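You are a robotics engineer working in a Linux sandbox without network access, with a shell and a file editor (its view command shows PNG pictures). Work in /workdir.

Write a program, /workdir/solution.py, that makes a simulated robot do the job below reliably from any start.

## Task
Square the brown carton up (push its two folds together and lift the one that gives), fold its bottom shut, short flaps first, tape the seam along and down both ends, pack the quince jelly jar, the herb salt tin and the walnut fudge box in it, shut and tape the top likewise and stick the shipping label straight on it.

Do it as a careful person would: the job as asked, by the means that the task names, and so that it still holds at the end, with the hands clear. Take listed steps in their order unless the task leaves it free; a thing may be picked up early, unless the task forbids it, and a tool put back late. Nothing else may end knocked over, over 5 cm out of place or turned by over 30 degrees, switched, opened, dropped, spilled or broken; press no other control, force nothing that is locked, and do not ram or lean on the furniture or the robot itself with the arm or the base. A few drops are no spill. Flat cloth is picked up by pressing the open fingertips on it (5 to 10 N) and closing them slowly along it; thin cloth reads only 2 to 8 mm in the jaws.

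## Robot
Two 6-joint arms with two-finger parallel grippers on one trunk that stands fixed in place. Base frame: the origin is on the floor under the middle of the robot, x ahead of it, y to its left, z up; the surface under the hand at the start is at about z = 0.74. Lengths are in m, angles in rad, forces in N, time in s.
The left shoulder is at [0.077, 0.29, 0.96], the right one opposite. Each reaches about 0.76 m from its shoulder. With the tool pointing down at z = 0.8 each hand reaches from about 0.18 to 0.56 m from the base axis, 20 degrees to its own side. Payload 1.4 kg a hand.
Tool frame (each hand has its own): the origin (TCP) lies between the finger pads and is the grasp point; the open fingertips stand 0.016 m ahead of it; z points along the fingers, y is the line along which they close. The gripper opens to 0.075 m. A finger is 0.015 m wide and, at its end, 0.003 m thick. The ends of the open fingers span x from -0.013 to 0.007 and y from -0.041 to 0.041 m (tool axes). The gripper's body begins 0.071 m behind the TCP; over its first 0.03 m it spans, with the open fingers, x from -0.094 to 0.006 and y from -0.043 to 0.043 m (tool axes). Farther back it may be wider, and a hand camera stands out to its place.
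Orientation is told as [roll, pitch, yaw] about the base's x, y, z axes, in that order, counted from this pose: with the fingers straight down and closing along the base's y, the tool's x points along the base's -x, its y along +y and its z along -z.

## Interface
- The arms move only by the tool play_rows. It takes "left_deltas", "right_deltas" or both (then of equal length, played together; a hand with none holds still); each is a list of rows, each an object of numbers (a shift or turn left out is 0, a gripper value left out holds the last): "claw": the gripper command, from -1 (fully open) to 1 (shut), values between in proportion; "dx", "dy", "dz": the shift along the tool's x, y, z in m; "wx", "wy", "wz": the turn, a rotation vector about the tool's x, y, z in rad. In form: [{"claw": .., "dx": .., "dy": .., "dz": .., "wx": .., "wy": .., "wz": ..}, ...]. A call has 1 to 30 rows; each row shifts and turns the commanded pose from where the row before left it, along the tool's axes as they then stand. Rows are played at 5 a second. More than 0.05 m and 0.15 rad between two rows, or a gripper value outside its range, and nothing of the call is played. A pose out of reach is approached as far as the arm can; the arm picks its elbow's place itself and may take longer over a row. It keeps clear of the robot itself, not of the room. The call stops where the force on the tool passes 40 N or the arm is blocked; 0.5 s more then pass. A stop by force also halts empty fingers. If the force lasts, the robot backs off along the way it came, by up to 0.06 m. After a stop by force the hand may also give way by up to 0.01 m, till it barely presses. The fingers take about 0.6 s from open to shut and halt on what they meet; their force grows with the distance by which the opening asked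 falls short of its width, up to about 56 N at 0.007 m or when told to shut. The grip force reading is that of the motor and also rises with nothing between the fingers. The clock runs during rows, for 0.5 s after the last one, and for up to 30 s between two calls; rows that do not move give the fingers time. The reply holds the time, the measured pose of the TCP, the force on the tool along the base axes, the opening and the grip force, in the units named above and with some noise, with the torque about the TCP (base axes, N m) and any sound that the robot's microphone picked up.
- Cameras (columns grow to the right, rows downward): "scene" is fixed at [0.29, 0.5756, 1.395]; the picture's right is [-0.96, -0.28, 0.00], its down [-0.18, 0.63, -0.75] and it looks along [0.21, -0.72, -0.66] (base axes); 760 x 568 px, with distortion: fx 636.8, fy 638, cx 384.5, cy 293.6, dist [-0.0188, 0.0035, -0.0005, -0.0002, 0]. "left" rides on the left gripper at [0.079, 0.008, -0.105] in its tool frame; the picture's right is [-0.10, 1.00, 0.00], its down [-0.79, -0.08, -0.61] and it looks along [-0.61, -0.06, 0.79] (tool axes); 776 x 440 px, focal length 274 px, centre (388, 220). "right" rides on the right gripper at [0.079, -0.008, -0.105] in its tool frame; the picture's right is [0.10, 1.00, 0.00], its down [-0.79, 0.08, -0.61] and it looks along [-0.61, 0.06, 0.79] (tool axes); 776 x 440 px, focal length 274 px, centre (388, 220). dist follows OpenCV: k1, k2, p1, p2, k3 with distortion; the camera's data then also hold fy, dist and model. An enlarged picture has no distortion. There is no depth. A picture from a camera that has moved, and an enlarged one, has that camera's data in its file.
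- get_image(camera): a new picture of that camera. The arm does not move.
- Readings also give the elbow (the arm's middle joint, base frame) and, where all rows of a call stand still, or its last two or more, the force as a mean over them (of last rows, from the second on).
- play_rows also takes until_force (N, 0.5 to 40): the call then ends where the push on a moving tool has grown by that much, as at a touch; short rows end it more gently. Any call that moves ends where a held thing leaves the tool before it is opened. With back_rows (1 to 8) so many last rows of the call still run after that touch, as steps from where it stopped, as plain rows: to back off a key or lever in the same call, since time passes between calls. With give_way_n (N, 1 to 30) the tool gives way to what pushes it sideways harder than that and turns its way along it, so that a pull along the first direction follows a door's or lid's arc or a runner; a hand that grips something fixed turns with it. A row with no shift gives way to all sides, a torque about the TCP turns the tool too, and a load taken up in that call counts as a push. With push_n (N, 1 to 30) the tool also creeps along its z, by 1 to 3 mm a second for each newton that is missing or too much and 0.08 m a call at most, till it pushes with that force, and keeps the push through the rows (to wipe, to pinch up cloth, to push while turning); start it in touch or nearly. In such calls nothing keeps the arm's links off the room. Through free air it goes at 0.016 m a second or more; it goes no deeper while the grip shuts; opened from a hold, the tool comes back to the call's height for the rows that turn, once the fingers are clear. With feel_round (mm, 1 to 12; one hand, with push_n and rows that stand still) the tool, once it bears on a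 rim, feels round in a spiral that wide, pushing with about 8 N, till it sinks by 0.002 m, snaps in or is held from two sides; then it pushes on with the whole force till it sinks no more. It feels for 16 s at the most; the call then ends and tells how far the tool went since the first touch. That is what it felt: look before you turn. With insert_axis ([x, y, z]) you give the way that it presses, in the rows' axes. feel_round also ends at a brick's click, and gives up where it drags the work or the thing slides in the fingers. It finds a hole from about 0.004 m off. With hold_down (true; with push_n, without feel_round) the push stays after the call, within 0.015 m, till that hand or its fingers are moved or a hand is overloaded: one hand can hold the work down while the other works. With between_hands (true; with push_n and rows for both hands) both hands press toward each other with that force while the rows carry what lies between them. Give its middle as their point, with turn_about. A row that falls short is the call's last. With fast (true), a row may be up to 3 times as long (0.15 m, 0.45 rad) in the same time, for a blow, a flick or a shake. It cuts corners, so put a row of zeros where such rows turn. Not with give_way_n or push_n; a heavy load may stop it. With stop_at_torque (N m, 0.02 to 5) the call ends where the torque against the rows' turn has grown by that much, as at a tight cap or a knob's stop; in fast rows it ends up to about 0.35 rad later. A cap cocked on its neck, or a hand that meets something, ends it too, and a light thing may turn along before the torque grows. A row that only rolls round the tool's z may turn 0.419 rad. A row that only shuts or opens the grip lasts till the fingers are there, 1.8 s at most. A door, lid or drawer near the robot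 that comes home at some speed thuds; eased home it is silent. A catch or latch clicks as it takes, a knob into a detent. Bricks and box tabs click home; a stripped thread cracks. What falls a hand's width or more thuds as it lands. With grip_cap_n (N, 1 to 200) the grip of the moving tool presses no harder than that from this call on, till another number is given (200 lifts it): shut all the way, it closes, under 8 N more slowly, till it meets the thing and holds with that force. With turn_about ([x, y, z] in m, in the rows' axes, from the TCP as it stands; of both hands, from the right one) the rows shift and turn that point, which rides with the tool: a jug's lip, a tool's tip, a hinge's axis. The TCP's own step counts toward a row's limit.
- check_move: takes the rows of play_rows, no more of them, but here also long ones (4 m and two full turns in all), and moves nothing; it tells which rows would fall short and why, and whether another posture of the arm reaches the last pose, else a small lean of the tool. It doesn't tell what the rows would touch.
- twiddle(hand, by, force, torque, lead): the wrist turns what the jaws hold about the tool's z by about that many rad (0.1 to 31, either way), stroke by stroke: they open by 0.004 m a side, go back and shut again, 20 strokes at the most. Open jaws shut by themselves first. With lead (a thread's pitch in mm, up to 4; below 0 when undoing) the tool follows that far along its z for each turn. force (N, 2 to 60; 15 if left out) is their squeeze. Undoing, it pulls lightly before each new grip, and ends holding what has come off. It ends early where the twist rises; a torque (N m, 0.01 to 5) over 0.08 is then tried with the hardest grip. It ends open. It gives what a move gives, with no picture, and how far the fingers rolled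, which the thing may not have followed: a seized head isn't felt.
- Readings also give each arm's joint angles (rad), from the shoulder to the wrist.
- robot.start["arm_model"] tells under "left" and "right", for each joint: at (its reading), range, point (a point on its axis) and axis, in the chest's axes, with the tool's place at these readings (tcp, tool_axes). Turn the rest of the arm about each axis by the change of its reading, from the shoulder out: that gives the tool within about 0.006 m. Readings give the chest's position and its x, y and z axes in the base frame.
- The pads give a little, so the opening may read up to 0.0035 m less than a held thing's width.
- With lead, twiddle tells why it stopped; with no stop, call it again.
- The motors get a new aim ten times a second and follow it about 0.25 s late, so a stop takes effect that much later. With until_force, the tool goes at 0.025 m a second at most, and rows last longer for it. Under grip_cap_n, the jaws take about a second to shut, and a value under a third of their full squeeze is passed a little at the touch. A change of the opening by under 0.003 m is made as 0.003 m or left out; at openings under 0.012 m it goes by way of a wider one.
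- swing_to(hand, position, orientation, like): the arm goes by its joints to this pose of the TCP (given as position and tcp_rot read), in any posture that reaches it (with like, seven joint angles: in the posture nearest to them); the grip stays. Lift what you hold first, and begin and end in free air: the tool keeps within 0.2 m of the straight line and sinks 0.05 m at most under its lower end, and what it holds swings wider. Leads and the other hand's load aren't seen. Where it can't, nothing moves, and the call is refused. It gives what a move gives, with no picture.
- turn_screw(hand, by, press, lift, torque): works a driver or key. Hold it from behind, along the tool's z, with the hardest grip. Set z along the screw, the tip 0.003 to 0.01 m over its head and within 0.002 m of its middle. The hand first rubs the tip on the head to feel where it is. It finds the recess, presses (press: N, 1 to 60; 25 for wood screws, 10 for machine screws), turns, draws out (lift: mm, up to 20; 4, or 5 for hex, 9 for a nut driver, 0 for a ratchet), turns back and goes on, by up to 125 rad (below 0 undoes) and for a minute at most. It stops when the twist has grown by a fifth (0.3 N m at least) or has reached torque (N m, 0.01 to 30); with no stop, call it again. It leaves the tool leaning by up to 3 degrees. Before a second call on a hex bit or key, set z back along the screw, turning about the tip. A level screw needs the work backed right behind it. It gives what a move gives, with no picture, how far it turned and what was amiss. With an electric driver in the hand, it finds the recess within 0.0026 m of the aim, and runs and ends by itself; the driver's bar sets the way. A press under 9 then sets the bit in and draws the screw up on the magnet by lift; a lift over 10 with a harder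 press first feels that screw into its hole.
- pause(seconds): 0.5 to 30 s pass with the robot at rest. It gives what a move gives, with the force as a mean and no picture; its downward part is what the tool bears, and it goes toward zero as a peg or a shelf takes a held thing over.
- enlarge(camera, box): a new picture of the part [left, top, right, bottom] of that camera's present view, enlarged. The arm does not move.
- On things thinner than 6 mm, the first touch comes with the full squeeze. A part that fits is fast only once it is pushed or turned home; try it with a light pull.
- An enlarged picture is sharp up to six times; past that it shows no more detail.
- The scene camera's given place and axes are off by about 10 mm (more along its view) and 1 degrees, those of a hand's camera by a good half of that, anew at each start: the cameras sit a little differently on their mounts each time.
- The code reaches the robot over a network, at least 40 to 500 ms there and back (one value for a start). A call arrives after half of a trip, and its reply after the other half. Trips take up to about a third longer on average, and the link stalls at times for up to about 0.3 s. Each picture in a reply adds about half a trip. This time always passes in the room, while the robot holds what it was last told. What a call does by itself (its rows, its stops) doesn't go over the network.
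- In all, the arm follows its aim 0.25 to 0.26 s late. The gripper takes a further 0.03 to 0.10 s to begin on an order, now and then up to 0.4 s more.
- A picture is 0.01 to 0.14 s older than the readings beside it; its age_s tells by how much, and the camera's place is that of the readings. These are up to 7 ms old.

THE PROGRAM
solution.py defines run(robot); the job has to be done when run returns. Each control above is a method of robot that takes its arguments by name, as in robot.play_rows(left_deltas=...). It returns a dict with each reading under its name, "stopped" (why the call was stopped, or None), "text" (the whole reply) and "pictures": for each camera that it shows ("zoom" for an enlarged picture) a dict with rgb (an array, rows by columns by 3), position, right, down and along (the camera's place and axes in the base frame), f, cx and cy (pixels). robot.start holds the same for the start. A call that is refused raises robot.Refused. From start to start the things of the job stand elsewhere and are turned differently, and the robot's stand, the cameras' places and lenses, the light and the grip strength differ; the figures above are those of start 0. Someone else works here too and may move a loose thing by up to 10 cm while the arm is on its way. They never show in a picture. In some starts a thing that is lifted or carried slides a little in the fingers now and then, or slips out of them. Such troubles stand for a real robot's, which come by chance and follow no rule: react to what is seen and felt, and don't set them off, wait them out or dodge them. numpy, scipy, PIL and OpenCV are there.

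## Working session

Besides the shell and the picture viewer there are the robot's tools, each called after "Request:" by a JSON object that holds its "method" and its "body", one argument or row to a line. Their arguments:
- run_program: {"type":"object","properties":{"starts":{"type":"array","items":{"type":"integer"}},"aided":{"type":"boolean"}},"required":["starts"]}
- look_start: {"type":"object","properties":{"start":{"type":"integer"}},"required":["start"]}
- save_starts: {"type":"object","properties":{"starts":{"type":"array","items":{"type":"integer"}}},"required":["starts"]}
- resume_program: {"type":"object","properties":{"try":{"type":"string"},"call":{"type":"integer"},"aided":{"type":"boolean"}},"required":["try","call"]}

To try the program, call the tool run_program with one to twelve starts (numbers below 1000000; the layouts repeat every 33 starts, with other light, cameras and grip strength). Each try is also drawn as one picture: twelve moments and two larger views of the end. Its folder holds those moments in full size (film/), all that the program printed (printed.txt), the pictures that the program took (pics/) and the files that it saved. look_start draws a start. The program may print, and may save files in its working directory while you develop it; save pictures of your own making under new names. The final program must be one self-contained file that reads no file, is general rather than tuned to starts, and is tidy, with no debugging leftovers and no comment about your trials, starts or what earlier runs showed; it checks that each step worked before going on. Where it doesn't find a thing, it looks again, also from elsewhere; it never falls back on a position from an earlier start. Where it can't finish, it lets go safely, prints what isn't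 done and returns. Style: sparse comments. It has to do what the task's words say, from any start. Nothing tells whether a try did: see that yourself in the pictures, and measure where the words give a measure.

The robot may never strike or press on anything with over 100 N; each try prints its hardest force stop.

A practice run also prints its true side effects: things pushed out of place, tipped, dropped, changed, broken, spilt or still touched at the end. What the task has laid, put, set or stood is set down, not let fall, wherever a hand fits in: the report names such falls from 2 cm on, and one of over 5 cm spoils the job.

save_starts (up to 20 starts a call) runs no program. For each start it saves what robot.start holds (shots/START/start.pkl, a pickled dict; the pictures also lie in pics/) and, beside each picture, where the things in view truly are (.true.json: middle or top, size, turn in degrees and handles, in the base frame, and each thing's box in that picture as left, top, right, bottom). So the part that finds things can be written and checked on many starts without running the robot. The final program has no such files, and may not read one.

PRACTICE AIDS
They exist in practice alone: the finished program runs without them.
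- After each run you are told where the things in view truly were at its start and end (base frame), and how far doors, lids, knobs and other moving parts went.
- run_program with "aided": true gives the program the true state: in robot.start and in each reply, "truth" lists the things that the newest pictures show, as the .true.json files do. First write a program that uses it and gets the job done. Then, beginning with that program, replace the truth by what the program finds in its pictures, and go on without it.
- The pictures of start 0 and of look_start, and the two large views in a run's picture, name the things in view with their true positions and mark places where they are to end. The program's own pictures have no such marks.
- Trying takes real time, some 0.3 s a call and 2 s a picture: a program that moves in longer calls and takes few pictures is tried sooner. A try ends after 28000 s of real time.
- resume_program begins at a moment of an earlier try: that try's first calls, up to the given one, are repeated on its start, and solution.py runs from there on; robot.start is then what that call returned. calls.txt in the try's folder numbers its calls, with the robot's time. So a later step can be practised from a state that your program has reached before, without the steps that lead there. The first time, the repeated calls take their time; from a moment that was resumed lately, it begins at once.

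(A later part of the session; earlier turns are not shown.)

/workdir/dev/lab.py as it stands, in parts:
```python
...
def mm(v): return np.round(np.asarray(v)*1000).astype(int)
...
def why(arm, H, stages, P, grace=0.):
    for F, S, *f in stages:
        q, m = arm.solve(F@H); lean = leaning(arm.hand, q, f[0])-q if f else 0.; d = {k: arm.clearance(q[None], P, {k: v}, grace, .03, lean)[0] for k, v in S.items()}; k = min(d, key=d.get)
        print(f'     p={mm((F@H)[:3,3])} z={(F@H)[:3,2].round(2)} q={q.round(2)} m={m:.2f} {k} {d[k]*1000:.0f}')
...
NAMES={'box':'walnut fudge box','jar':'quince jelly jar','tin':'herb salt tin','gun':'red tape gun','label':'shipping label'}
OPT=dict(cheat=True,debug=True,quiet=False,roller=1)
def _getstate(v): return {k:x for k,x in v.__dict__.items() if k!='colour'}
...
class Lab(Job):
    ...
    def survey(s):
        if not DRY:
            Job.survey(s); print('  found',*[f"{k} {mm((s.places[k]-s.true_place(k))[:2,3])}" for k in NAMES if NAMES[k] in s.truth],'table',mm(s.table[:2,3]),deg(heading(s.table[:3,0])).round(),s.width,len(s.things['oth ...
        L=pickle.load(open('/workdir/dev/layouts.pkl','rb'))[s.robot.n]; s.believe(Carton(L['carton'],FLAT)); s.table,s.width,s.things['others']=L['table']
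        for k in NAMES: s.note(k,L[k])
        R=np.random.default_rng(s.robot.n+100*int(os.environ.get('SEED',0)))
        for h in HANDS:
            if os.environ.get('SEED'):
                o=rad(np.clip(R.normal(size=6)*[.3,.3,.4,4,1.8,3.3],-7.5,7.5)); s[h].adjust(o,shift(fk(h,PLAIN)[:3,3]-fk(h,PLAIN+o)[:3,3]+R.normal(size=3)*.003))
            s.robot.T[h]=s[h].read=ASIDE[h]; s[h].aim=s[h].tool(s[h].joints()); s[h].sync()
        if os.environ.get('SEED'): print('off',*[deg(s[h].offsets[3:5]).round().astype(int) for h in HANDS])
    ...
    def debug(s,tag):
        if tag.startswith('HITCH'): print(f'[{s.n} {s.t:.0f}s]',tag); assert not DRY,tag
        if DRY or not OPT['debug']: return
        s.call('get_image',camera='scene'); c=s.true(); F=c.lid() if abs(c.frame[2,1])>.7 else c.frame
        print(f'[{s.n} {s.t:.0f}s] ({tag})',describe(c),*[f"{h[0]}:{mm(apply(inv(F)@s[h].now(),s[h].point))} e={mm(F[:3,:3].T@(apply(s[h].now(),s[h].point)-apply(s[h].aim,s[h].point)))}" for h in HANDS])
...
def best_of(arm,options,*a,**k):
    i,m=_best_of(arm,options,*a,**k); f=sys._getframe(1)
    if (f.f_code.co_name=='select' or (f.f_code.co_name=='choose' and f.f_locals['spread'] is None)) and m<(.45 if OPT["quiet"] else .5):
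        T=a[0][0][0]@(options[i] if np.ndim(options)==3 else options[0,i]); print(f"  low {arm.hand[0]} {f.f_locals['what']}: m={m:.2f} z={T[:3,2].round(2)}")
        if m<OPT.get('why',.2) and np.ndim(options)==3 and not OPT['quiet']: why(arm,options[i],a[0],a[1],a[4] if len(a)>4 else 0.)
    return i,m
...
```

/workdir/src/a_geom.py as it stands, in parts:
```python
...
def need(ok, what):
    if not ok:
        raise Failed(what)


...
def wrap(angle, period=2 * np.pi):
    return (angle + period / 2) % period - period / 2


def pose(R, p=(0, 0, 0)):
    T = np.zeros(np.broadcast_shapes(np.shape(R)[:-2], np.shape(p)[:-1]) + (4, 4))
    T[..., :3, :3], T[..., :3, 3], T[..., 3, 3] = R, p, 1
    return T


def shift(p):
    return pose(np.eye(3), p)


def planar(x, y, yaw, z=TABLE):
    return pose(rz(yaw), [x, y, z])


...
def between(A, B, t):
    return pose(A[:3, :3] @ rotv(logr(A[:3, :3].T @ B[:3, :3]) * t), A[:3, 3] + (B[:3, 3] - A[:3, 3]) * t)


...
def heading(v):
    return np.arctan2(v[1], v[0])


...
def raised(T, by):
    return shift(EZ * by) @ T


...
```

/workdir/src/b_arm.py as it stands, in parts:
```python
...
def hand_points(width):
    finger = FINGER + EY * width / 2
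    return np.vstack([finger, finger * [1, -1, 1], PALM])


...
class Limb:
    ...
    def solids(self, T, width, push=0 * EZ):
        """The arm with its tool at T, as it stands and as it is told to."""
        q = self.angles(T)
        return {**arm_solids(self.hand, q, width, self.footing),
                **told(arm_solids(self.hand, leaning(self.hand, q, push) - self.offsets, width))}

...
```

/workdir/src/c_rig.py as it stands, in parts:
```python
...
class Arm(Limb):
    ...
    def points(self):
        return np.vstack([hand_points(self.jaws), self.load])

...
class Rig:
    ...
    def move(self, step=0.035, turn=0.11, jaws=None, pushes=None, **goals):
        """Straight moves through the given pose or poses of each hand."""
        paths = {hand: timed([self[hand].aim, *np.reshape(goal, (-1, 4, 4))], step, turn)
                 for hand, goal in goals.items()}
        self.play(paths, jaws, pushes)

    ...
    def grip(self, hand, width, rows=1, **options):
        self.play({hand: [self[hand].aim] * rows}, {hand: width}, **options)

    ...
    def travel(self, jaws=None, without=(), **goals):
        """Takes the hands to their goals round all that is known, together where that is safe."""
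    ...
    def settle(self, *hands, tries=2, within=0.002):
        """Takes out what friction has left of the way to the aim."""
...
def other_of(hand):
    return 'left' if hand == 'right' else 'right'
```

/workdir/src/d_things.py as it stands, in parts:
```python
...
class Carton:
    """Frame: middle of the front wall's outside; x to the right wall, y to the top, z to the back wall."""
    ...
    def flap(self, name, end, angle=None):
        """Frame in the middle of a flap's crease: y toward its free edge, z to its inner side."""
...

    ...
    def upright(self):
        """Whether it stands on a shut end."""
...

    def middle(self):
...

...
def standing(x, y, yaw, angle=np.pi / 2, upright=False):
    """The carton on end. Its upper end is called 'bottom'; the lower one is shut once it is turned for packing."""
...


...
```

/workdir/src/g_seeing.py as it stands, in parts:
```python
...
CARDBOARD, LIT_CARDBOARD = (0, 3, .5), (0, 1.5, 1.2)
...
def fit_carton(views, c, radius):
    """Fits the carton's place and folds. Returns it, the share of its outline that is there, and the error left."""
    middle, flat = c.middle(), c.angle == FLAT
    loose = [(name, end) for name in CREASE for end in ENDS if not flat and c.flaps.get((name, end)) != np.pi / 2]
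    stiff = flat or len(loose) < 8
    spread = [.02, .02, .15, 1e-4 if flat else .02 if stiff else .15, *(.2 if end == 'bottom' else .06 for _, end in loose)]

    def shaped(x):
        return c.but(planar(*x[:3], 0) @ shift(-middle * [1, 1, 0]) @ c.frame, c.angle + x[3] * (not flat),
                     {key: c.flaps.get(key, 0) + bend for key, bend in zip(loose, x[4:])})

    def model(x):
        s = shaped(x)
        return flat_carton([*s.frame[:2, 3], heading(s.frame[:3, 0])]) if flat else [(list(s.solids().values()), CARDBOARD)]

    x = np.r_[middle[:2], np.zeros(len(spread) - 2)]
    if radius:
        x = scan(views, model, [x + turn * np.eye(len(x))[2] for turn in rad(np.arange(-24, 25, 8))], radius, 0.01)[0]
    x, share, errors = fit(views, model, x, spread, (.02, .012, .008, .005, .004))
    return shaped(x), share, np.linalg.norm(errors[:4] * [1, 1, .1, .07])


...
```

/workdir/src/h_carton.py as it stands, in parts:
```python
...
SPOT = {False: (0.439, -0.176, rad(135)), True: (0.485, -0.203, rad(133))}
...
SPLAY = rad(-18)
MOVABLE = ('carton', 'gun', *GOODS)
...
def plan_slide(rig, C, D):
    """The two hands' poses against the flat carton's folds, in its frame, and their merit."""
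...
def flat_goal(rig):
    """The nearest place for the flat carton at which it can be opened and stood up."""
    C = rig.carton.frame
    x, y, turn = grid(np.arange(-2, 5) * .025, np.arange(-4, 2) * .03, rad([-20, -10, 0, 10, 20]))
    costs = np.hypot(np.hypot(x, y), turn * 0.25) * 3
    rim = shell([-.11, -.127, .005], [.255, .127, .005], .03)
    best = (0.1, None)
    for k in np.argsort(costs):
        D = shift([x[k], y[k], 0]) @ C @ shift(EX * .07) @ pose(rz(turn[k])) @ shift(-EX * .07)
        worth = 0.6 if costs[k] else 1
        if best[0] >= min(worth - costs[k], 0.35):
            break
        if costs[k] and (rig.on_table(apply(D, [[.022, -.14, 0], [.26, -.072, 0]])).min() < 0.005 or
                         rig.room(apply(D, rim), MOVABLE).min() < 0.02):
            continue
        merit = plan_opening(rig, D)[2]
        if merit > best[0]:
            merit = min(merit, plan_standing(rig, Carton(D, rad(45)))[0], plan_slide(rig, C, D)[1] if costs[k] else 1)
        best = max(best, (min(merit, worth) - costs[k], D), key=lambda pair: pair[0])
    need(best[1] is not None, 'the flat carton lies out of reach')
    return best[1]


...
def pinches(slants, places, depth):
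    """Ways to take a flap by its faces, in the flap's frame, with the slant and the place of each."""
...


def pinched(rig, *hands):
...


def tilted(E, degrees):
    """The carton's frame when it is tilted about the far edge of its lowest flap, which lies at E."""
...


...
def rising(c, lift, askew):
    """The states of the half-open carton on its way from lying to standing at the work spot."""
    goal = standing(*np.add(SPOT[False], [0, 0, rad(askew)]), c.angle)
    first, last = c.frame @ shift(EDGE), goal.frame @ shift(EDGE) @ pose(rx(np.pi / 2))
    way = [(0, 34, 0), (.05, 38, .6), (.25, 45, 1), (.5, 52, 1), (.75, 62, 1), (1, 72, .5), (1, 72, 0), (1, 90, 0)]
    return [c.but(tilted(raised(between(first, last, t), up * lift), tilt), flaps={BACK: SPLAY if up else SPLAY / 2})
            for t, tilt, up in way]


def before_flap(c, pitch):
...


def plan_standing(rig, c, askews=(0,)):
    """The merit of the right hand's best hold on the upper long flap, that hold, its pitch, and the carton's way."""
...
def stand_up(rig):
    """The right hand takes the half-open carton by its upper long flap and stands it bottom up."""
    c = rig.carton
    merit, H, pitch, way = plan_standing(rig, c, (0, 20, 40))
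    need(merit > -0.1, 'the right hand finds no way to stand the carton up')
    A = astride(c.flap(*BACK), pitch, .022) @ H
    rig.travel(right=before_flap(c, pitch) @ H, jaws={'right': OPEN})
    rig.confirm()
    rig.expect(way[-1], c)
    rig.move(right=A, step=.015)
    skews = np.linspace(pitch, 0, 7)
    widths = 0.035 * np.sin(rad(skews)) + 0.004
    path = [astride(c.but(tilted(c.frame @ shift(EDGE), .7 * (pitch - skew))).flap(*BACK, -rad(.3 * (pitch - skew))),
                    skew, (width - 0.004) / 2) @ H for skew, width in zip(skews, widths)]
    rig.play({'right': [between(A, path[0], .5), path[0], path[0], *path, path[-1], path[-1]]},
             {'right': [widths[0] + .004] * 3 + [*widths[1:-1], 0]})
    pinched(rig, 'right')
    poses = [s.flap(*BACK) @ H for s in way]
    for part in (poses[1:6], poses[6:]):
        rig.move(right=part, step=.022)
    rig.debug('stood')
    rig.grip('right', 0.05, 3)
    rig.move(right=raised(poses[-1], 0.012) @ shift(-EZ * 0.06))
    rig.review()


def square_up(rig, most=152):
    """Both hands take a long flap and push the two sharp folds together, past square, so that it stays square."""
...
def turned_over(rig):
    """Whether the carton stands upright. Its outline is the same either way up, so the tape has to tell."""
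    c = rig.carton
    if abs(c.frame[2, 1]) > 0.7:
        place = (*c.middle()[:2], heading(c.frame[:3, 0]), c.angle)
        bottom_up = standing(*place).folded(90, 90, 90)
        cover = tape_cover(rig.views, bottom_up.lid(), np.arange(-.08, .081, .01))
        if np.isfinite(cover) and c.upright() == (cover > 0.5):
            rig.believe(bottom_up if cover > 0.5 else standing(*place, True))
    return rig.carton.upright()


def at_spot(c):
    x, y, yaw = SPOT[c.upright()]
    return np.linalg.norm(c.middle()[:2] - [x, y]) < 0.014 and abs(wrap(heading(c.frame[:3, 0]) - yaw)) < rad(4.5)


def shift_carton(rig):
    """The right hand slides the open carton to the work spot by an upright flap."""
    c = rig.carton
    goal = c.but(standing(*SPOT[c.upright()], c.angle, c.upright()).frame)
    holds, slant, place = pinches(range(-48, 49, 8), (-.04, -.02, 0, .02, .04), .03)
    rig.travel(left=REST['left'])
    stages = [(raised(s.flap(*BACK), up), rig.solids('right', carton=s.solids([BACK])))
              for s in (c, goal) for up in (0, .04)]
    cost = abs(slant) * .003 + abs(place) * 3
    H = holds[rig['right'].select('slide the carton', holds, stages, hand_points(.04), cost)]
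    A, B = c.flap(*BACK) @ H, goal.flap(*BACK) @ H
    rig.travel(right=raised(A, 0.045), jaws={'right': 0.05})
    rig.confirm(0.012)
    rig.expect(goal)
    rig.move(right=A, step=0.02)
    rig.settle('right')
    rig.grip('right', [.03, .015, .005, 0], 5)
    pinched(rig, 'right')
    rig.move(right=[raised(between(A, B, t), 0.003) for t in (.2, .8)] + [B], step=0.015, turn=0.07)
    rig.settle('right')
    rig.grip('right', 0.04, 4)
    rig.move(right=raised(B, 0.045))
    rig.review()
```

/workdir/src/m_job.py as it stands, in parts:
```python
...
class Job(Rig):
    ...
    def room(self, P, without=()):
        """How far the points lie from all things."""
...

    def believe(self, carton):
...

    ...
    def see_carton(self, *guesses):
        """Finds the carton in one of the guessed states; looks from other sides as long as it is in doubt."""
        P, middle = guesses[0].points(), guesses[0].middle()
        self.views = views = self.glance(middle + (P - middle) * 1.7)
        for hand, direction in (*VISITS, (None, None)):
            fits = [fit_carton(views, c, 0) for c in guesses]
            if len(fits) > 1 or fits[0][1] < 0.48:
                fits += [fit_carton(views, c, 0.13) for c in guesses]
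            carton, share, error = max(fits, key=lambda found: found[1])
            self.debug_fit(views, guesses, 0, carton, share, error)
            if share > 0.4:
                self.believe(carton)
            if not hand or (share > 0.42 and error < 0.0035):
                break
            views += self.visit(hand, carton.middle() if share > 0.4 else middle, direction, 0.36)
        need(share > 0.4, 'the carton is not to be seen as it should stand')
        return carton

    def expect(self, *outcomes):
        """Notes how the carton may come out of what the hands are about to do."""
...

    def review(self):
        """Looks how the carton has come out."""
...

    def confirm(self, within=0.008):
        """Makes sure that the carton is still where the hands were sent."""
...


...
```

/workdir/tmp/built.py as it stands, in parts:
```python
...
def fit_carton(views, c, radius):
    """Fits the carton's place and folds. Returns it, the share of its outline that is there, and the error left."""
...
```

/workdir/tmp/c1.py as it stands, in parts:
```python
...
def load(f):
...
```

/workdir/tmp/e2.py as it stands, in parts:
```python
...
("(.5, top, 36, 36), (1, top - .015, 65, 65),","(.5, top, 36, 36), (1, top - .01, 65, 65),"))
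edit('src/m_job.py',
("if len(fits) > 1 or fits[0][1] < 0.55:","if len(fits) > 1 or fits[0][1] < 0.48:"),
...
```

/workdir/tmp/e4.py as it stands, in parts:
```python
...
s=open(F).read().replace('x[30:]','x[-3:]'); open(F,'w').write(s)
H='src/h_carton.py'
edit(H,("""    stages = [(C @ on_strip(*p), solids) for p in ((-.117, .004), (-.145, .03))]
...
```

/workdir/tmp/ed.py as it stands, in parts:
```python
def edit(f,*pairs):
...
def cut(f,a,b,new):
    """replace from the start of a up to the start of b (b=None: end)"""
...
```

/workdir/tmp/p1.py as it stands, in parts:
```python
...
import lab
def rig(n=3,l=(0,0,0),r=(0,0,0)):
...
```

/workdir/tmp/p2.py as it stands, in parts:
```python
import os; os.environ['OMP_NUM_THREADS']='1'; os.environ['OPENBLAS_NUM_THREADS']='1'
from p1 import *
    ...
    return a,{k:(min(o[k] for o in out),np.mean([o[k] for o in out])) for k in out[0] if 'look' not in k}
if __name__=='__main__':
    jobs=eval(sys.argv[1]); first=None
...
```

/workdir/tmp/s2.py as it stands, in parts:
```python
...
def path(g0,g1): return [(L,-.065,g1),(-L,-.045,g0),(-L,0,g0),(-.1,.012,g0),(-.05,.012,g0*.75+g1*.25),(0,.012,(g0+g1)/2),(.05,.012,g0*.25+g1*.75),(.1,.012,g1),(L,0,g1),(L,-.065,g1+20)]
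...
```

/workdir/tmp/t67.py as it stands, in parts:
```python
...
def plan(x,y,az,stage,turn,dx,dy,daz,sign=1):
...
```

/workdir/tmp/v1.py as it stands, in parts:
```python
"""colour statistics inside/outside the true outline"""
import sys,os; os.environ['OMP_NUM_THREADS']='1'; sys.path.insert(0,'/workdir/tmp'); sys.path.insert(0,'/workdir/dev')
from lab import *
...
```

View /workdir/tmp/m.png

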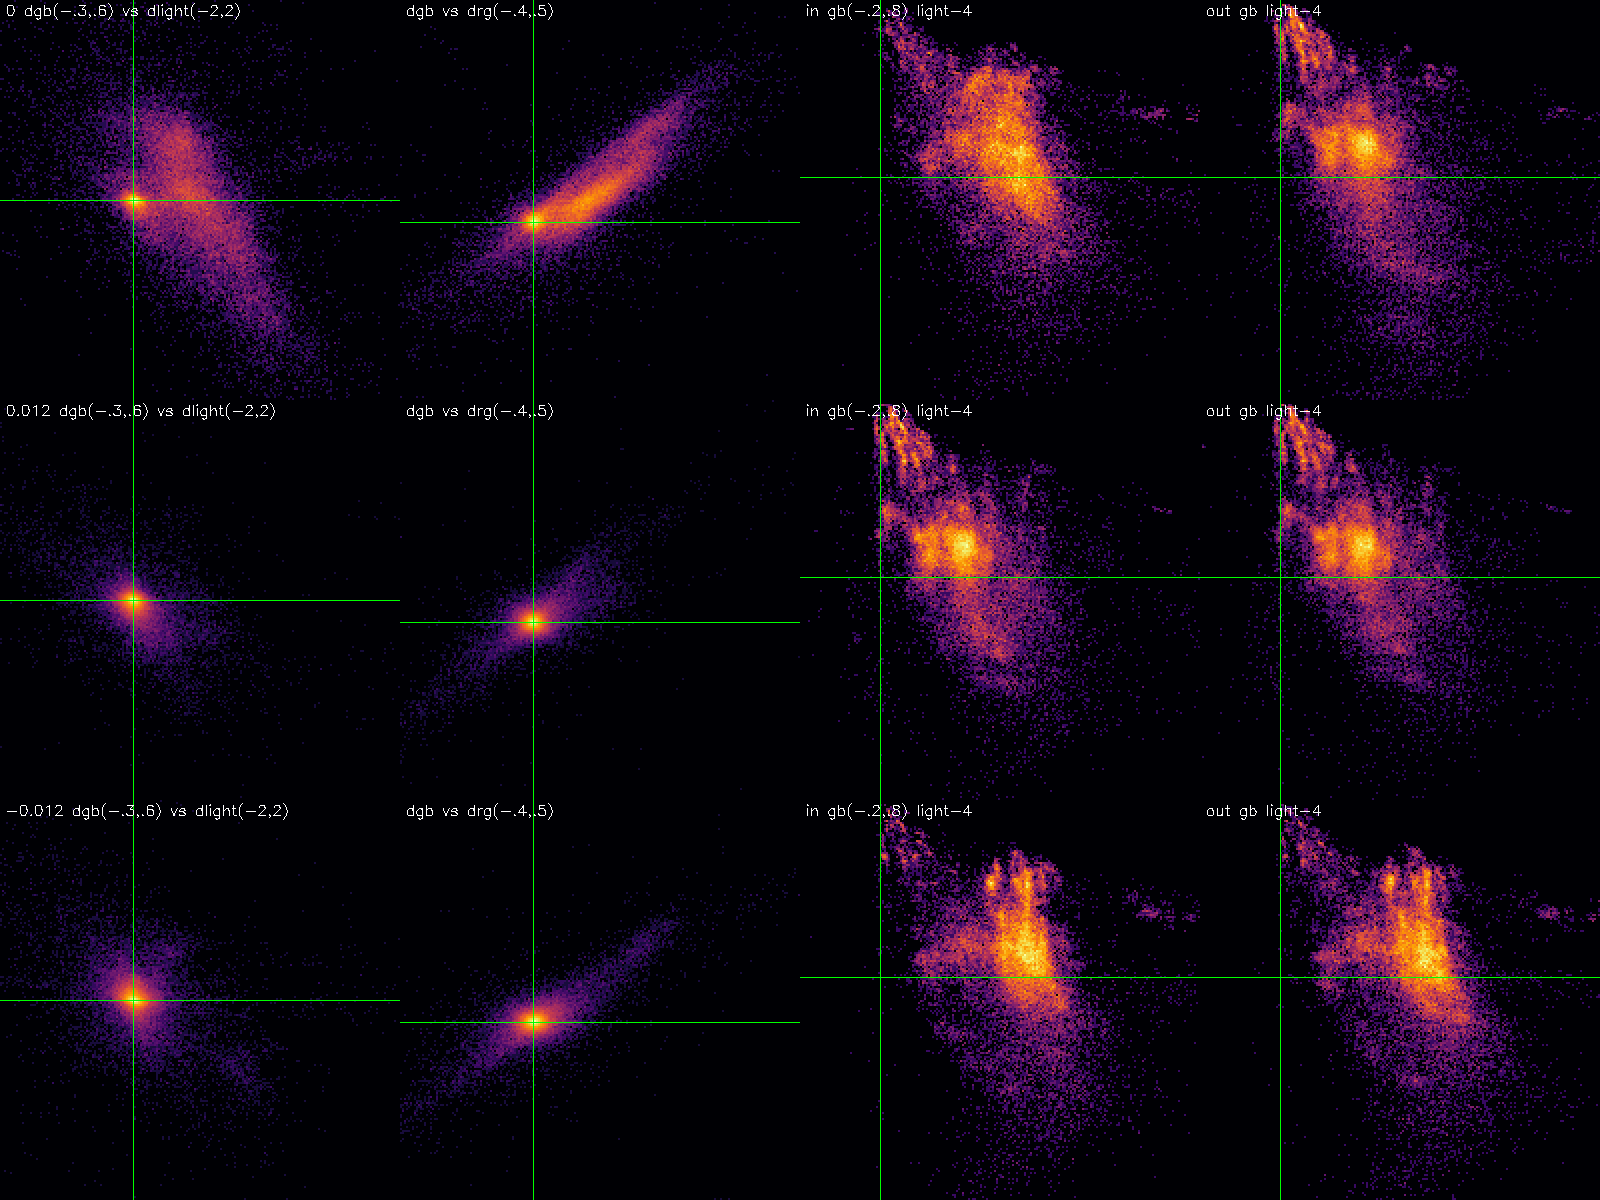

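```bash
cd /workdir; python - <<'E'
import numpy as np
from scipy.optimize import minimize
R=np.load('/workdir/tmp/edge_rows.npy'); d=R[:,:3]-R[:,3:6]; pos=R[:,6]==0
def rates(W):
    f=(d@np.atleast_2d(W).T).max(1); return (f[pos]>.35).mean().round(3),(f[R[:,6]>0]>.35).mean().round(3),(f[R[:,6]<0]>.35).mean().round(3)
print('now',rates([0,3,.5]))
for k in (1,2,3):
  for lam in (2,4):
    def loss(w):
        f=(d@w.reshape(k,3).T).max(1); s=1/(1+np.exp(-(f-.35)/.05)); return -s[pos].mean()+lam*s[~pos].mean()
    w0=np.array([[0,3,.6],[0,3,0],[0,2,-.3]][:k],float).ravel()
    r=minimize(loss,w0,method='Nelder-Mead',options=dict(maxfev=900)); W=r.x.reshape(k,3); print(k,lam,W.round(2).tolist(),rates(W))
for W in ([[0,4,.8],[0,3.5,.2]],[[0,4.5,.5]],[[0,4,.9],[0,3,0]]): print(W,rates(W))
E
```

```text
now (np.float64(0.487), np.float64(0.025), np.float64(0.047))
1 2 [[3.25, 4.71, 0.82]] (np.float64(0.692), np.float64(0.058), np.float64(0.09))
1 4 [[1.98, 3.65, 0.58]] (np.float64(0.642), np.float64(0.044), np.float64(0.068))
2 2 [[2.55, 4.59, 0.86], [2.16, 1.69, 0.0]] (np.float64(0.7), np.float64(0.059), np.float64(0.092))
2 4 [[-0.13, 4.17, 0.53], [-0.05, 3.5, 0.19]] (np.float64(0.642), np.float64(0.041), np.float64(0.07))
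3 2 [[0.01, 4.17, 0.75], [0.0, 2.92, -0.0], [-0.01, 5.28, 0.43]] (np.float64(0.694), np.float64(0.057), np.float64(0.091))
3 4 [[-0.01, 3.48, 0.55], [0.01, 1.74, -0.01], [0.01, 4.21, 0.36]] (np.float64(0.645), np.float64(0.043), np.float64(0.069))
[[0, 4, 0.8], [0, 3.5, 0.2]] (np.float64(0.662), np.float64(0.045), np.float64(0.081))
[[0, 4.5, 0.5]] (np.float64(0.638), np.float64(0.043), np.float64(0.071))
[[0, 4, 0.9], [0, 3, 0]] (np.float64(0.675), np.float64(0.05), np.float64(0.089))
```

```bash
cd /workdir; cat > tmp/v2.py <<'E'
"""offline tracker evaluation: python tmp/v2.py 'glob' every 'code;code' ..."""
import sys,os; os.environ['OMP_NUM_THREADS']='1'; os.environ['OPENBLAS_NUM_THREADS']='1'; sys.path.insert(0,'/workdir/tmp'); sys.path.insert(0,'/workdir/dev')
from lab import *
import lab,multiprocessing
cv2.setNumThreads(1)
def first(views):
    out=[]
    for v in views:
        if out and 'slr'.index(v.camera[0])<='slr'.index(out[-1].camera[0]): break
        out.append(v)
    return out
def err(c,t):
    d=abs(wrap(heading(c.frame[:3,0])-heading(t.frame[:3,0]),np.pi))
    return np.linalg.norm((c.middle()-t.middle())[:2])*1000,deg(d),deg(abs(c.angle-t.angle))
def one(a):
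    f,code=a; exec(code,lab.__dict__)
    views,guesses,radius,t=pickle.load(open(f,'rb')); views=first(views)
    if t.angle<.1: return None
    g=min(guesses,key=lambda g:gap(g.frame,t.frame)[1]+abs(g.angle-t.angle))
    c,s,e=lab.fit_carton(views,g,0); out=[*err(c,t),s,e*1000]
    R=np.random.default_rng(int(f[-7:-4])); a=R.uniform(0,7); r=R.uniform(.025,.08); m=g.middle()*[1,1,0]
    w=g.but(shift(m+[r*np.cos(a),r*np.sin(a),0])@pose(rz(R.normal()*.15))@shift(-m)@g.frame)
    c,s,e=lab.fit_carton(views,w,0); out+=[*err(c,t),s,e*1000]
    if os.environ.get('SCAN'): c,s,e=lab.fit_carton(views,w,.13); out+=[*err(c,t),s,e*1000]
    return f,''.join(v.camera[0] for v in views),out
if __name__=='__main__':
    fs=sorted(glob.glob(sys.argv[1]))[::int(sys.argv[2])]
    for code in sys.argv[3:]:
        t0=time.time()
        with multiprocessing.Pool(2) as p: res=[r for r in p.map(one,[(f,code) for f in fs]) if r]
        A=np.array([r[2] for r in res]); ok=(A[:,0]<6)&(A[:,1]<3.5)&(A[:,2]<5); wrong=(A[:,5]>10)|(A[:,6]>6)|(A[:,7]>9)
        print(code,len(A),f'{time.time()-t0:.0f}s'); print('  err',np.percentile(A[:,0],[50,90,98]).round(1),np.percentile(A[:,1],[50,90,98]).round(1),np.percentile(A[:,2],[50,90,98]).round(1),'ok',ok.sum(),'share ok',np.percentile(A[ok,3],[0,5,25,50]).round(2),'wrong',wrong.sum(),np.percentile(A[wrong,8],[50,75,95,100]).round(2))
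        if A.shape[1]>10: w2=(A[:,10]>10)|(A[:,11]>6)|(A[:,12]>9); print('  scan wrong',w2.sum(),[(r[0][9:-4],r[1],np.round(r[2][10:14],2).tolist()) for r,k in zip(res,w2) if k][:12])
        print('  bad',[(r[0][9:-4],r[1],np.round(r[2][:5],1).tolist()) for r,k in zip(res,ok) if not k][:12])
E
python tmp/v2.py 'runs/082_*/fit_*.pkl' 2 'CARDBOARD=(0,3,.5)' 'CARDBOARD=(2,3.6,.6)' 'CARDBOARD=(0,4.6,.55)' 'CARDBOARD=(1,5,.7)'
```

```text
CARDBOARD=(0,3,.5) 92 16s
  err [ 1.3  3.7 16. ] [0.4 1.  2.5] [0.4 1.4 3.2] ok 88 share ok [0.37 0.44 0.52 0.62] wrong 73 [0.17 0.23 0.34 0.52]
  bad [('start1/fit_125', 'slr', [85.8, 70.4, 4.1, 0.0, 11.4]), ('start6/fit_330', 'slr', [37.9, 1.0, 0.0, 0.2, 5.3]), ('start8/fit_112', 'slr', [11.1, 3.4, 11.1, 0.2, 8.0]), ('start8/fit_308', 'slr', [6.8, 1.1, 0.4, 0.4, 2.7])]
CARDBOARD=(2,3.6,.6) 92 16s
  err [ 1.3  3.3 19.5] [0.4 0.9 2.1] [0.3 1.1 3.6] ok 86 share ok [0.49 0.55 0.64 0.76] wrong 71 [0.17 0.25 0.39 0.55]
  bad [('start1/fit_125', 'slr', [84.8, 71.9, 6.7, 0.0, 19.7]), ('start6/fit_330', 'slr', [37.8, 0.9, 0.2, 0.2, 4.4]), ('start8/fit_112', 'slr', [15.5, 4.7, 14.0, 0.3, 5.9]), ('start8/fit_308', 'slr', [6.8, 1.3, 0.4, 0.5, 2.5]), ('start8/fit_340', 'sl', [6.9, 0.3, 0.5, 0.7, 10.5]), ('start8/fit_445', 'sl', [6.0, 1.0, 0.3, 0.7, 3.4])]
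CARDBOARD=(0,4.6,.55) 92 15s
  err [ 1.3  3.2 21.4] [0.4 1.  2.1] [0.3 1.1 3.1] ok 87 share ok [0.52 0.54 0.65 0.75] wrong 74 [0.18 0.26 0.43 0.51]
  bad [('start1/fit_125', 'slr', [88.6, 70.1, 4.1, 0.0, 9.0]), ('start6/fit_330', 'slr', [48.7, 1.3, 0.1, 0.2, 3.7]), ('start8/fit_112', 'slr', [15.4, 4.7, 14.1, 0.3, 5.9]), ('start8/fit_308', 'slr', [6.4, 1.4, 0.4, 0.5, 2.5]), ('start8/fit_445', 'sl', [6.7, 0.7, 0.1, 0.7, 3.0])]
CARDBOARD=(1,5,.7) 92 17s
  err [ 1.3  3.3 21.3] [0.4 0.9 2.2] [0.3 1.1 3. ] ok 87 share ok [0.5  0.56 0.66 0.76] wrong 74 [0.19 0.27 0.41 0.55]
  bad [('start1/fit_125', 'slr', [84.8, 70.5, 3.8, 0.0, 7.6]), ('start6/fit_330', 'slr', [48.5, 1.6, 0.2, 0.2, 3.6]), ('start8/fit_112', 'slr', [15.4, 4.7, 14.1, 0.4, 5.8]), ('start8/fit_308', 'slr', [6.1, 1.4, 0.4, 0.5, 2.5]), ('start8/fit_340', 'sl', [7.1, 0.2, 0.5, 0.8, 10.2])]
```

```bash
cd /workdir; SCAN=1 python tmp/v2.py 'runs/082_*/fit_*.pkl' 2 'CARDBOARD=(0,3,.5)' 'CARDBOARD=(1,4.4,.6)'; grep -n "CARDBOARD" src/*.py; cat tmp/ed.py
```

```text
CARDBOARD=(0,3,.5) 92 36s
  err [ 1.3  3.7 16. ] [0.4 1.  2.5] [0.4 1.4 3.2] ok 88 share ok [0.37 0.44 0.52 0.62] wrong 73 [0.17 0.23 0.34 0.52]
  scan wrong 4 [('start1/fit_125', 'slr', [151.52, 62.65, 4.79, 0.19]), ('start6/fit_621', 'sl', [51.24, 0.26, 0.08, 0.5]), ('start8/fit_403', 'sl', [93.52, 20.37, 0.44, 0.13]), ('start8/fit_445', 'sl', [22.2, 10.87, 0.6, 0.31])]
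  bad [('start1/fit_125', 'slr', [85.8, 70.4, 4.1, 0.0, 11.4]), ('start6/fit_330', 'slr', [37.9, 1.0, 0.0, 0.2, 5.3]), ('start8/fit_112', 'slr', [11.1, 3.4, 11.1, 0.2, 8.0]), ('start8/fit_308', 'slr', [6.8, 1.1, 0.4, 0.4, 2.7])]
CARDBOARD=(1,4.4,.6) 92 34s
  err [ 1.3  3.2 21.1] [0.3 0.9 2.1] [0.3 1.1 3.1] ok 88 share ok [0.5  0.55 0.65 0.76] wrong 74 [0.19 0.27 0.41 0.51]
  scan wrong 1 [('start1/fit_125', 'slr', [148.49, 62.62, 3.55, 0.23])]
  bad [('start1/fit_125', 'slr', [88.1, 70.1, 4.0, 0.0, 9.0]), ('start6/fit_330', 'slr', [47.2, 1.1, 0.2, 0.2, 4.2]), ('start8/fit_112', 'slr', [15.4, 4.7, 14.1, 0.3, 5.9]), ('start8/fit_308', 'slr', [6.2, 1.4, 0.4, 0.5, 2.5])]
src/g_seeing.py:4:CARDBOARD, LIT_CARDBOARD = (0, 3, .5), (0, 1.5, 1.2)
src/g_seeing.py:20:             LIT_CARDBOARD)]
src/g_seeing.py:53:        return [([plate(planar(*x), [-.177, -.125], [.177, .125], .01)], CARDBOARD)]
src/g_seeing.py:81:        return flat_carton([*s.frame[:2, 3], heading(s.frame[:3, 0])]) if flat else [(list(s.solids().values()), CARDBOARD)]
src/g_seeing.py:97:                  for tint in ((0, 0, 1), CARDBOARD))
def edit(f,*pairs):
    s=open(f).read()
    for a,b in pairs:
        assert s.count(a)==1,(f,a,s.count(a))
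        s=s.replace(a,b)
    open(f,'w').write(s)
def cut(f,a,b,new):
    """replace from the start of a up to the start of b (b=None: end)"""
    s=open(f).read(); assert s.count(a)==1,(f,a,s.count(a)); i=s.index(a); j=len(s) if b is None else s.index(b,i+1)
    open(f,'w').write(s[:i]+new+s[j:])
```

```bash
cd /workdir; cp -r src tmp/src_bak6; python - <<'E'
import sys; sys.path.insert(0,'tmp')
from ed import *
edit('src/g_seeing.py',("CARDBOARD, LIT_CARDBOARD = (0, 3, .5), (0, 1.5, 1.2)","CARDBOARD, LIT_CARDBOARD = (1, 4.4, .6), (0, 1.5, 1.2)"),
 ("for tint in ((0, 0, 1), CARDBOARD))","for tint in ((0, 0, 1), (0, 3, .5)))"),
 ("rad(np.arange(-24, 25, 8))], radius","rad(np.arange(-40, 41, 8))], radius"))
edit('src/m_job.py',("fits[0][1] < 0.48","fits[0][1] < 0.58"),
 ("            if share > 0.4:\n                self.believe(carton)\n            if not hand or (share > 0.42 and error < 0.0035):","            if share > 0.42:\n                self.believe(carton)\n            if not hand or (share > 0.53 and error < 0.0035):"),
 ("carton.middle() if share > 0.4 else middle","carton.middle() if share > 0.42 else middle"),
 ("need(share > 0.4, 'the carton is not","need(share > 0.42, 'the carton is not"),
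 ("""        if abs(c.frame[2, 1]) > 0.7:
            square_up(rig)
""","""        if abs(c.frame[2, 1]) > 0.7:
            (square_up if at_spot(c, 0.035, 30) else shift_carton)(rig)
"""))
edit('src/h_carton.py',
 ("""def at_spot(c):
    x, y, yaw = SPOT[c.upright()]
    return np.linalg.norm(c.middle()[:2] - [x, y]) < 0.014 and abs(wrap(heading(c.frame[:3, 0]) - yaw)) < rad(4.5)
""","""def at_spot(c, within=0.014, degrees=4.5):
    x, y, yaw = SPOT[c.upright()]
    return np.linalg.norm(c.middle()[:2] - [x, y]) < within and abs(wrap(heading(c.frame[:3, 0]) - yaw)) < rad(degrees)
"""),
 ("""    way = [(0, 34, 0), (.05, 38, .6), (.25, 45, 1), (.5, 52, 1), (.75, 62, 1), (1, 72, .5), (1, 72, 0), (1, 90, 0)]
    return [c.but(tilted(raised(between(first, last, t), up * lift), tilt), flaps={BACK: SPLAY if up else SPLAY / 2})
            for t, tilt, up in way]
""","""    way = [(0, 34, 0, .5), (.05, 38, .6, 1), (.25, 45, 1, 1), (.5, 52, 1, 1), (.75, 62, 1, 1), (1, 72, .5, 1),
           (1, 72, 0, .5), (1, 90, 0, .1)]
    return [c.but(tilted(raised(between(first, last, t), up * lift), tilt), flaps={BACK: SPLAY * hanging})
            for t, tilt, up, hanging in way]
"""),
 ("""    rig.debug('stood')
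    rig.grip('right', 0.05, 3)
""","""    rig.settle('right', tries=1)
    rig.debug('stood')
    rig.grip('right', [.01, .03, .05], 5)
    rig.debug('let go')
"""),
 ("rad([-20, -10, 0, 10, 20]))","rad([-30, -20, -10, 0, 10, 20]))"),
 ("best = (0.1, None)\n","best = (-9, None)\n"),
 ("""        if merit > best[0]:
            merit = min(merit, plan_standing(rig, Carton(D, rad(45)))[0], plan_slide(rig, C, D)[1] if costs[k] else 1)
        best = max(best, (min(merit, worth) - costs[k], D), key=lambda pair: pair[0])
""","""        if merit > max(0.1, best[0] + costs[k]):
            merit = min(merit, plan_standing(rig, Carton(D, rad(45)))[0], plan_slide(rig, C, D)[1] if costs[k] else 1)
        if merit > 0.1:
            best = max(best, (min(merit, worth) - costs[k], D), key=lambda pair: pair[0])
"""))
E
cat > tmp/p4.py <<'E'
import sys; sys.path.insert(0,'/workdir/tmp')
from p1 import *
OPT['quiet']=True
g=rig(3,l=(0,0,0),r=(0,0,0))
for C in (planar(.445,-.167,rad(-90)),planar(.49,-.10,rad(-110)),planar(.49,-.2,rad(-80))):
    c=Carton(C,rad(45)); m,H,pitch,way=plan_standing(g,c); print(round(m,2),pitch,mm(H[:3,3]),H[:3,2].round(2),mm(way[3].middle()))
    around=g.solids(without=MOVABLE); why(g['right'],H,[(T,{**around,**s.solids([BACK])}) for T,s in ((before_flap(c,pitch),c),*((s.flap(*BACK),s) for s in way))],hand_points(.02))
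    print('room',[int(g.room(s.points(),MOVABLE).min()*1000) for s in way])
E
python tmp/p4.py
```

```text
0.36 52 [-20  51   0] [-0.74 -0.67  0.  ] [ 482 -158  903]
     p=[ 314 -249  859] z=[ 0.41  0.74 -0.53] q=[-0.26 -0.21  2.8   0.18  0.6  -1.93] m=0.13 table 30
     p=[ 445 -249  965] z=[ 0.49  0.74 -0.46] q=[-0.15 -0.05  2.28  0.23  0.63 -1.75] m=0.31 ('right', 'bottom') 8
     p=[ 456 -237  996] z=[ 0.46  0.69 -0.55] q=[-0.07 -0.02  2.03  0.5   0.76 -1.51] m=0.55 ('right', 'bottom') 13
     p=[ 450 -196 1019] z=[ 0.67  0.45 -0.6 ] q=[ 0.22 -0.15  2.07  0.32  1.27 -0.83] m=0.99 ('right', 'bottom') 13
     p=[ 450 -162 1026] z=[ 0.77  0.07 -0.63] q=[ 0.48 -0.03  1.89  0.42  1.87 -0.21] m=1.11 ('right', 'bottom') 13
     p=[ 447 -158 1030] z=[ 0.71 -0.26 -0.66] q=[0.55 0.14 1.62 0.76 2.2  0.47] m=0.78 ('right', 'bottom') 13
     p=[ 422 -149 1010] z=[ 0.53 -0.53 -0.67] q=[0.64 0.32 1.42 1.23 2.4  1.35] m=0.30 ('right', 'bottom') 13
     p=[ 428 -143  995] z=[ 0.45 -0.6  -0.66] q=[0.65 0.5  1.24 1.41 2.42 1.36] m=0.13 ('right', 'bottom') 8
     p=[ 378 -193  971] z=[ 0.54 -0.51 -0.67] q=[0.6  0.06 1.9  0.96 2.38 1.3 ] m=0.58 ('right', 'bottom') 12
room [66, 69, 72, 101, 144, 133, 130, 126]
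0.37 52 [-20  51   0] [-0.74 -0.67  0.  ] [ 504 -136  903]
     p=[ 339 -133  859] z=[ 0.64  0.56 -0.53] q=[ 0.59 -0.09  2.89 -0.67  1.46 -0.88] m=0.16 table 30
     p=[ 462 -178  965] z=[ 0.71  0.53 -0.46] q=[ 0.25 -0.09  2.42 -0.25  1.23 -1.15] m=0.64 ('right', 'bottom') 8
     p=[ 475 -174  996] z=[ 0.66  0.51 -0.55] q=[ 0.25 -0.05  2.12  0.13  1.24 -0.97] m=0.94 ('right', 'bottom') 13
     p=[ 474 -149 1019] z=[ 0.76  0.26 -0.6 ] q=[ 0.43  0.    1.94  0.27  1.65 -0.54] m=1.12 ('right', 'bottom') 13
     p=[ 472 -134 1026] z=[ 0.78 -0.06 -0.63] q=[ 0.56  0.15  1.68  0.52  2.05 -0.02] m=1.01 ('right', 'bottom') 13
     p=[ 458 -145 1030] z=[ 0.68 -0.32 -0.66] q=[0.58 0.25 1.48 0.87 2.27 0.58] m=0.67 ('right', 'bottom') 13
     p=[ 422 -149 1010] z=[ 0.53 -0.53 -0.67] q=[0.64 0.32 1.42 1.23 2.4  1.35] m=0.30 ('right', 'bottom') 13
     p=[ 428 -143  995] z=[ 0.45 -0.6  -0.66] q=[0.65 0.5  1.24 1.41 2.42 1.36] m=0.13 ('right', 'bottom') 8
     p=[ 378 -193  971] z=[ 0.54 -0.51 -0.67] q=[0.6  0.06 1.9  0.96 2.38 1.3 ] m=0.58 ('right', 'bottom') 12
room [33, 40, 59, 103, 146, 133, 130, 126]
0.11 40 [-54  54   0] [-0.53 -0.85  0.  ] [ 503 -169  903]
     p=[ 368 -271  867] z=[ 0.55  0.63 -0.55] q=[-0.22 -0.12  2.78 -0.15  0.74 -1.94] m=0.12 table 30
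     p=[ 497 -248  966] z=[ 0.52  0.63 -0.58] q=[-0.06  0.09  2.07  0.28  0.85 -1.78] m=0.28 ('right', 'bottom') 29
     p=[ 507 -231  998] z=[ 0.45  0.55 -0.7 ] q=[ 0.04  0.17  1.73  0.65  1.01 -1.58] m=0.48 table 30
     p=[ 501 -187 1021] z=[ 0.58  0.3  -0.76] q=[ 0.28  0.17  1.62  0.64  1.44 -0.92] m=0.89 table 30
     p=[ 501 -159 1028] z=[ 0.6  -0.01 -0.8 ] q=[ 0.42  0.37  1.29  0.88  1.83 -0.24] m=0.66 table 30
     p=[ 491 -169 1032] z=[ 0.5  -0.23 -0.84] q=[0.41 0.51 1.02 1.2  1.99 0.42] m=0.34 table 30
     p=[ 446 -173 1013] z=[ 0.37 -0.37 -0.85] q=[0.44 0.4  1.22 1.31 2.09 1.17] m=0.23 table 30
     p=[ 452 -167  997] z=[ 0.28 -0.47 -0.84] q=[0.46 0.6  0.99 1.5  2.15 1.19] m=0.03 ('right', 'bottom') 29
     p=[ 402 -217  973] z=[ 0.39 -0.36 -0.85] q=[0.36 0.12 1.74 1.   2.06 1.09] m=0.54 ('right', 'bottom') 26
room [79, 78, 81, 102, 157, 133, 130, 126]
```

```bash
cd /workdir; sed -i 's/(1, 72, 0, .5), (1, 90, 0, .1)/(1, 78, 0, .5), (1, 90, 0, .1)/' src/h_carton.py; cat > tmp/p4.py <<'E'
import sys; sys.path.insert(0,'/workdir/tmp')
from p1 import *
OPT['quiet']=True
for yaw in (90,105,165,180,200):
  out=[]
  for dx,dy in ((0,0),(-.04,.02),(.04,0),(0,-.05),(0,.05)):
    g=rig(3); g.believe(standing(SPOT[False][0]+dx,SPOT[False][1]+dy,rad(yaw),rad(50)))
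    import io,contextlib
    with contextlib.redirect_stdout(io.StringIO()):
        try: shift_carton(g); a='ok'
        except Failed as e: a='NO'
        g=rig(3); g.believe(standing(SPOT[False][0]+dx,SPOT[False][1]+dy,rad(yaw),rad(50)))
        try: square_up(g); b='ok'
        except Failed as e: b='NO'
    out.append(a+'/'+b)
  print(yaw,out)
E
python tmp/p4.py; export SKIP="low l square,low l fold,low r fold,low l bend,gun[ 360 -660]30,low r take the gun"; SEED=1 timeout 500 python tmp/dall.py "range(3)" 5 11 21 22 25 28 30 17
```

```text
90 ['NO/NO', 'NO/NO', 'NO/NO', 'NO/NO', 'NO/NO']
105 ['NO/NO', 'NO/NO', 'NO/NO', 'ok/NO', 'NO/NO']
165 ['ok/ok', 'ok/ok', 'ok/ok', 'ok/ok', 'ok/ok']
180 ['ok/ok', 'ok/ok', 'ok/ok', 'ok/ok', 'ok/ok']
200 ['ok/ok', 'ok/ok', 'ok/ok', 'ok/NO', 'ok/ok']
5 (20s,121s): off [0 0] [4 0]; gun[ 400 -660]10; jar[430 260]; slide[23  7]-20
11 (16s,116s): off [-3  0] [-4  1]; gun[ 360 -660]10; jar[330 260]; slide[36 35]-10
21 (5s,104s): off [-4  3] [-6 -2]; gun[ 360 -640]30; jar[410 200]
22 (15s,133s): off [ 4 -2] [1 0]; gun[ 380 -660]10; box[390 220]; jar[550 220]; slide[-14  35]-10
25 (9s,118s): off [-2 -2] [-5  1]; gun[ 360 -660]10; jar[530 260]; slide[11  5]-10
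28 (7s,118s): off [2 3] [ 1 -1]; gun[ 380 -660]10; jar[550 220]; slide[12  3]-10
30 (14s,116s): off [1 0] [-7 -1]; gun[ 360 -660]20; jar[530 140]; slide[12 32]-10
17 (8s,128s): off [6 0] [0 0]; gun[ 380 -660]10; jar[550 220]; slide[ 0 30]0
```

```bash
cd /workdir; python - <<'E'
import sys; sys.path.insert(0,'tmp')
from ed import *
cut('src/h_carton.py','def shift_carton(rig):',None,'''def shift_carton(rig):
    """A hand slides the open carton to the work spot by an upright flap."""
    c, plans = rig.carton, []
    goal = c.but(standing(*SPOT[c.upright()], c.angle, c.upright()).frame)
    holds, slant, place = pinches(range(-48, 49, 8), (-.04, -.02, 0, .02, .04), .03)
    cost = abs(slant) * .003 + abs(place) * 3
    for hand, flap in (('right', BACK), ('right', FRONT), ('left', FRONT), ('left', BACK)):
        stages = [(raised(s.flap(*flap), up), rig.solids(carton=s.solids([flap]))) for s in (c, goal) for up in (0, .045)]
        k, merit = rig[hand].best_of(holds, stages, hand_points(.04), cost)
        plans.append((min(merit, 0.4), hand, c.flap(*flap) @ holds[k], goal.flap(*flap) @ holds[k]))
    merit, hand, A, B = max(plans, key=lambda plan: plan[0])
    need(merit > 0.1, 'no hand finds a way to slide the carton')
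    rig.travel(**{other_of(hand): REST[other_of(hand)]})
    rig.travel(**{hand: raised(A, 0.045)}, jaws={hand: 0.05})
    rig.confirm(0.012)
    rig.expect(goal)
    rig.move(**{hand: A}, step=0.02)
    rig.settle(hand)
    rig.grip(hand, [.03, .015, .005, 0], 5)
    pinched(rig, hand)
    rig.move(**{hand: [raised(between(A, B, t), 0.003) for t in (.2, .8)] + [B]}, step=0.015, turn=0.07)
    rig.settle(hand)
    rig.grip(hand, 0.04, 4)
    rig.move(**{hand: raised(B, 0.045)})
    rig.review()
''')
E
sed -i 's/for yaw in (90,105,165,180,200)/for yaw in (60,90,105,120,200,220)/' tmp/p4.py; python tmp/p4.py;  export SKIP="low l square,low l fold,low r fold,low l bend,gun[ 360 -660]30,low r take the gun"; SEED=2 timeout 500 python tmp/dall.py "range(11)" 5 11
sed -i 's/OPT=dict(cheat=True/OPT=dict(cheat=False/' dev/lab.py; cat solution.py
```

```text
60 ['NO/NO', 'NO/NO', 'NO/NO', 'NO/NO', 'NO/NO']
90 ['ok/NO', 'ok/NO', 'ok/NO', 'ok/NO', 'ok/NO']
105 ['ok/NO', 'ok/NO', 'ok/NO', 'ok/NO', 'ok/NO']
120 ['ok/NO', 'ok/ok', 'ok/NO', 'ok/NO', 'ok/ok']
200 ['ok/ok', 'ok/ok', 'ok/ok', 'ok/NO', 'ok/ok']
220 ['ok/NO', 'ok/NO', 'ok/NO', 'ok/NO', 'ok/NO']
5 (42s,761s): off [2 1] [-7  4]; gun[ 400 -660]20; jar[430 260]; slide[23 37]-20; box[430  20]; jar[430   0]; tin[410 -20]
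11 (29s,756s): off [1 1] [-1 -1]; gun[ 360 -660]10; jar[450 120]; slide[11 35]-10; box[310 -20]; jar[310 -20]; tin[310 -20]
import sys; sys.path.insert(0,'/workdir/dev')
from lab import *
def run(robot):
    start(robot,range(11))
```

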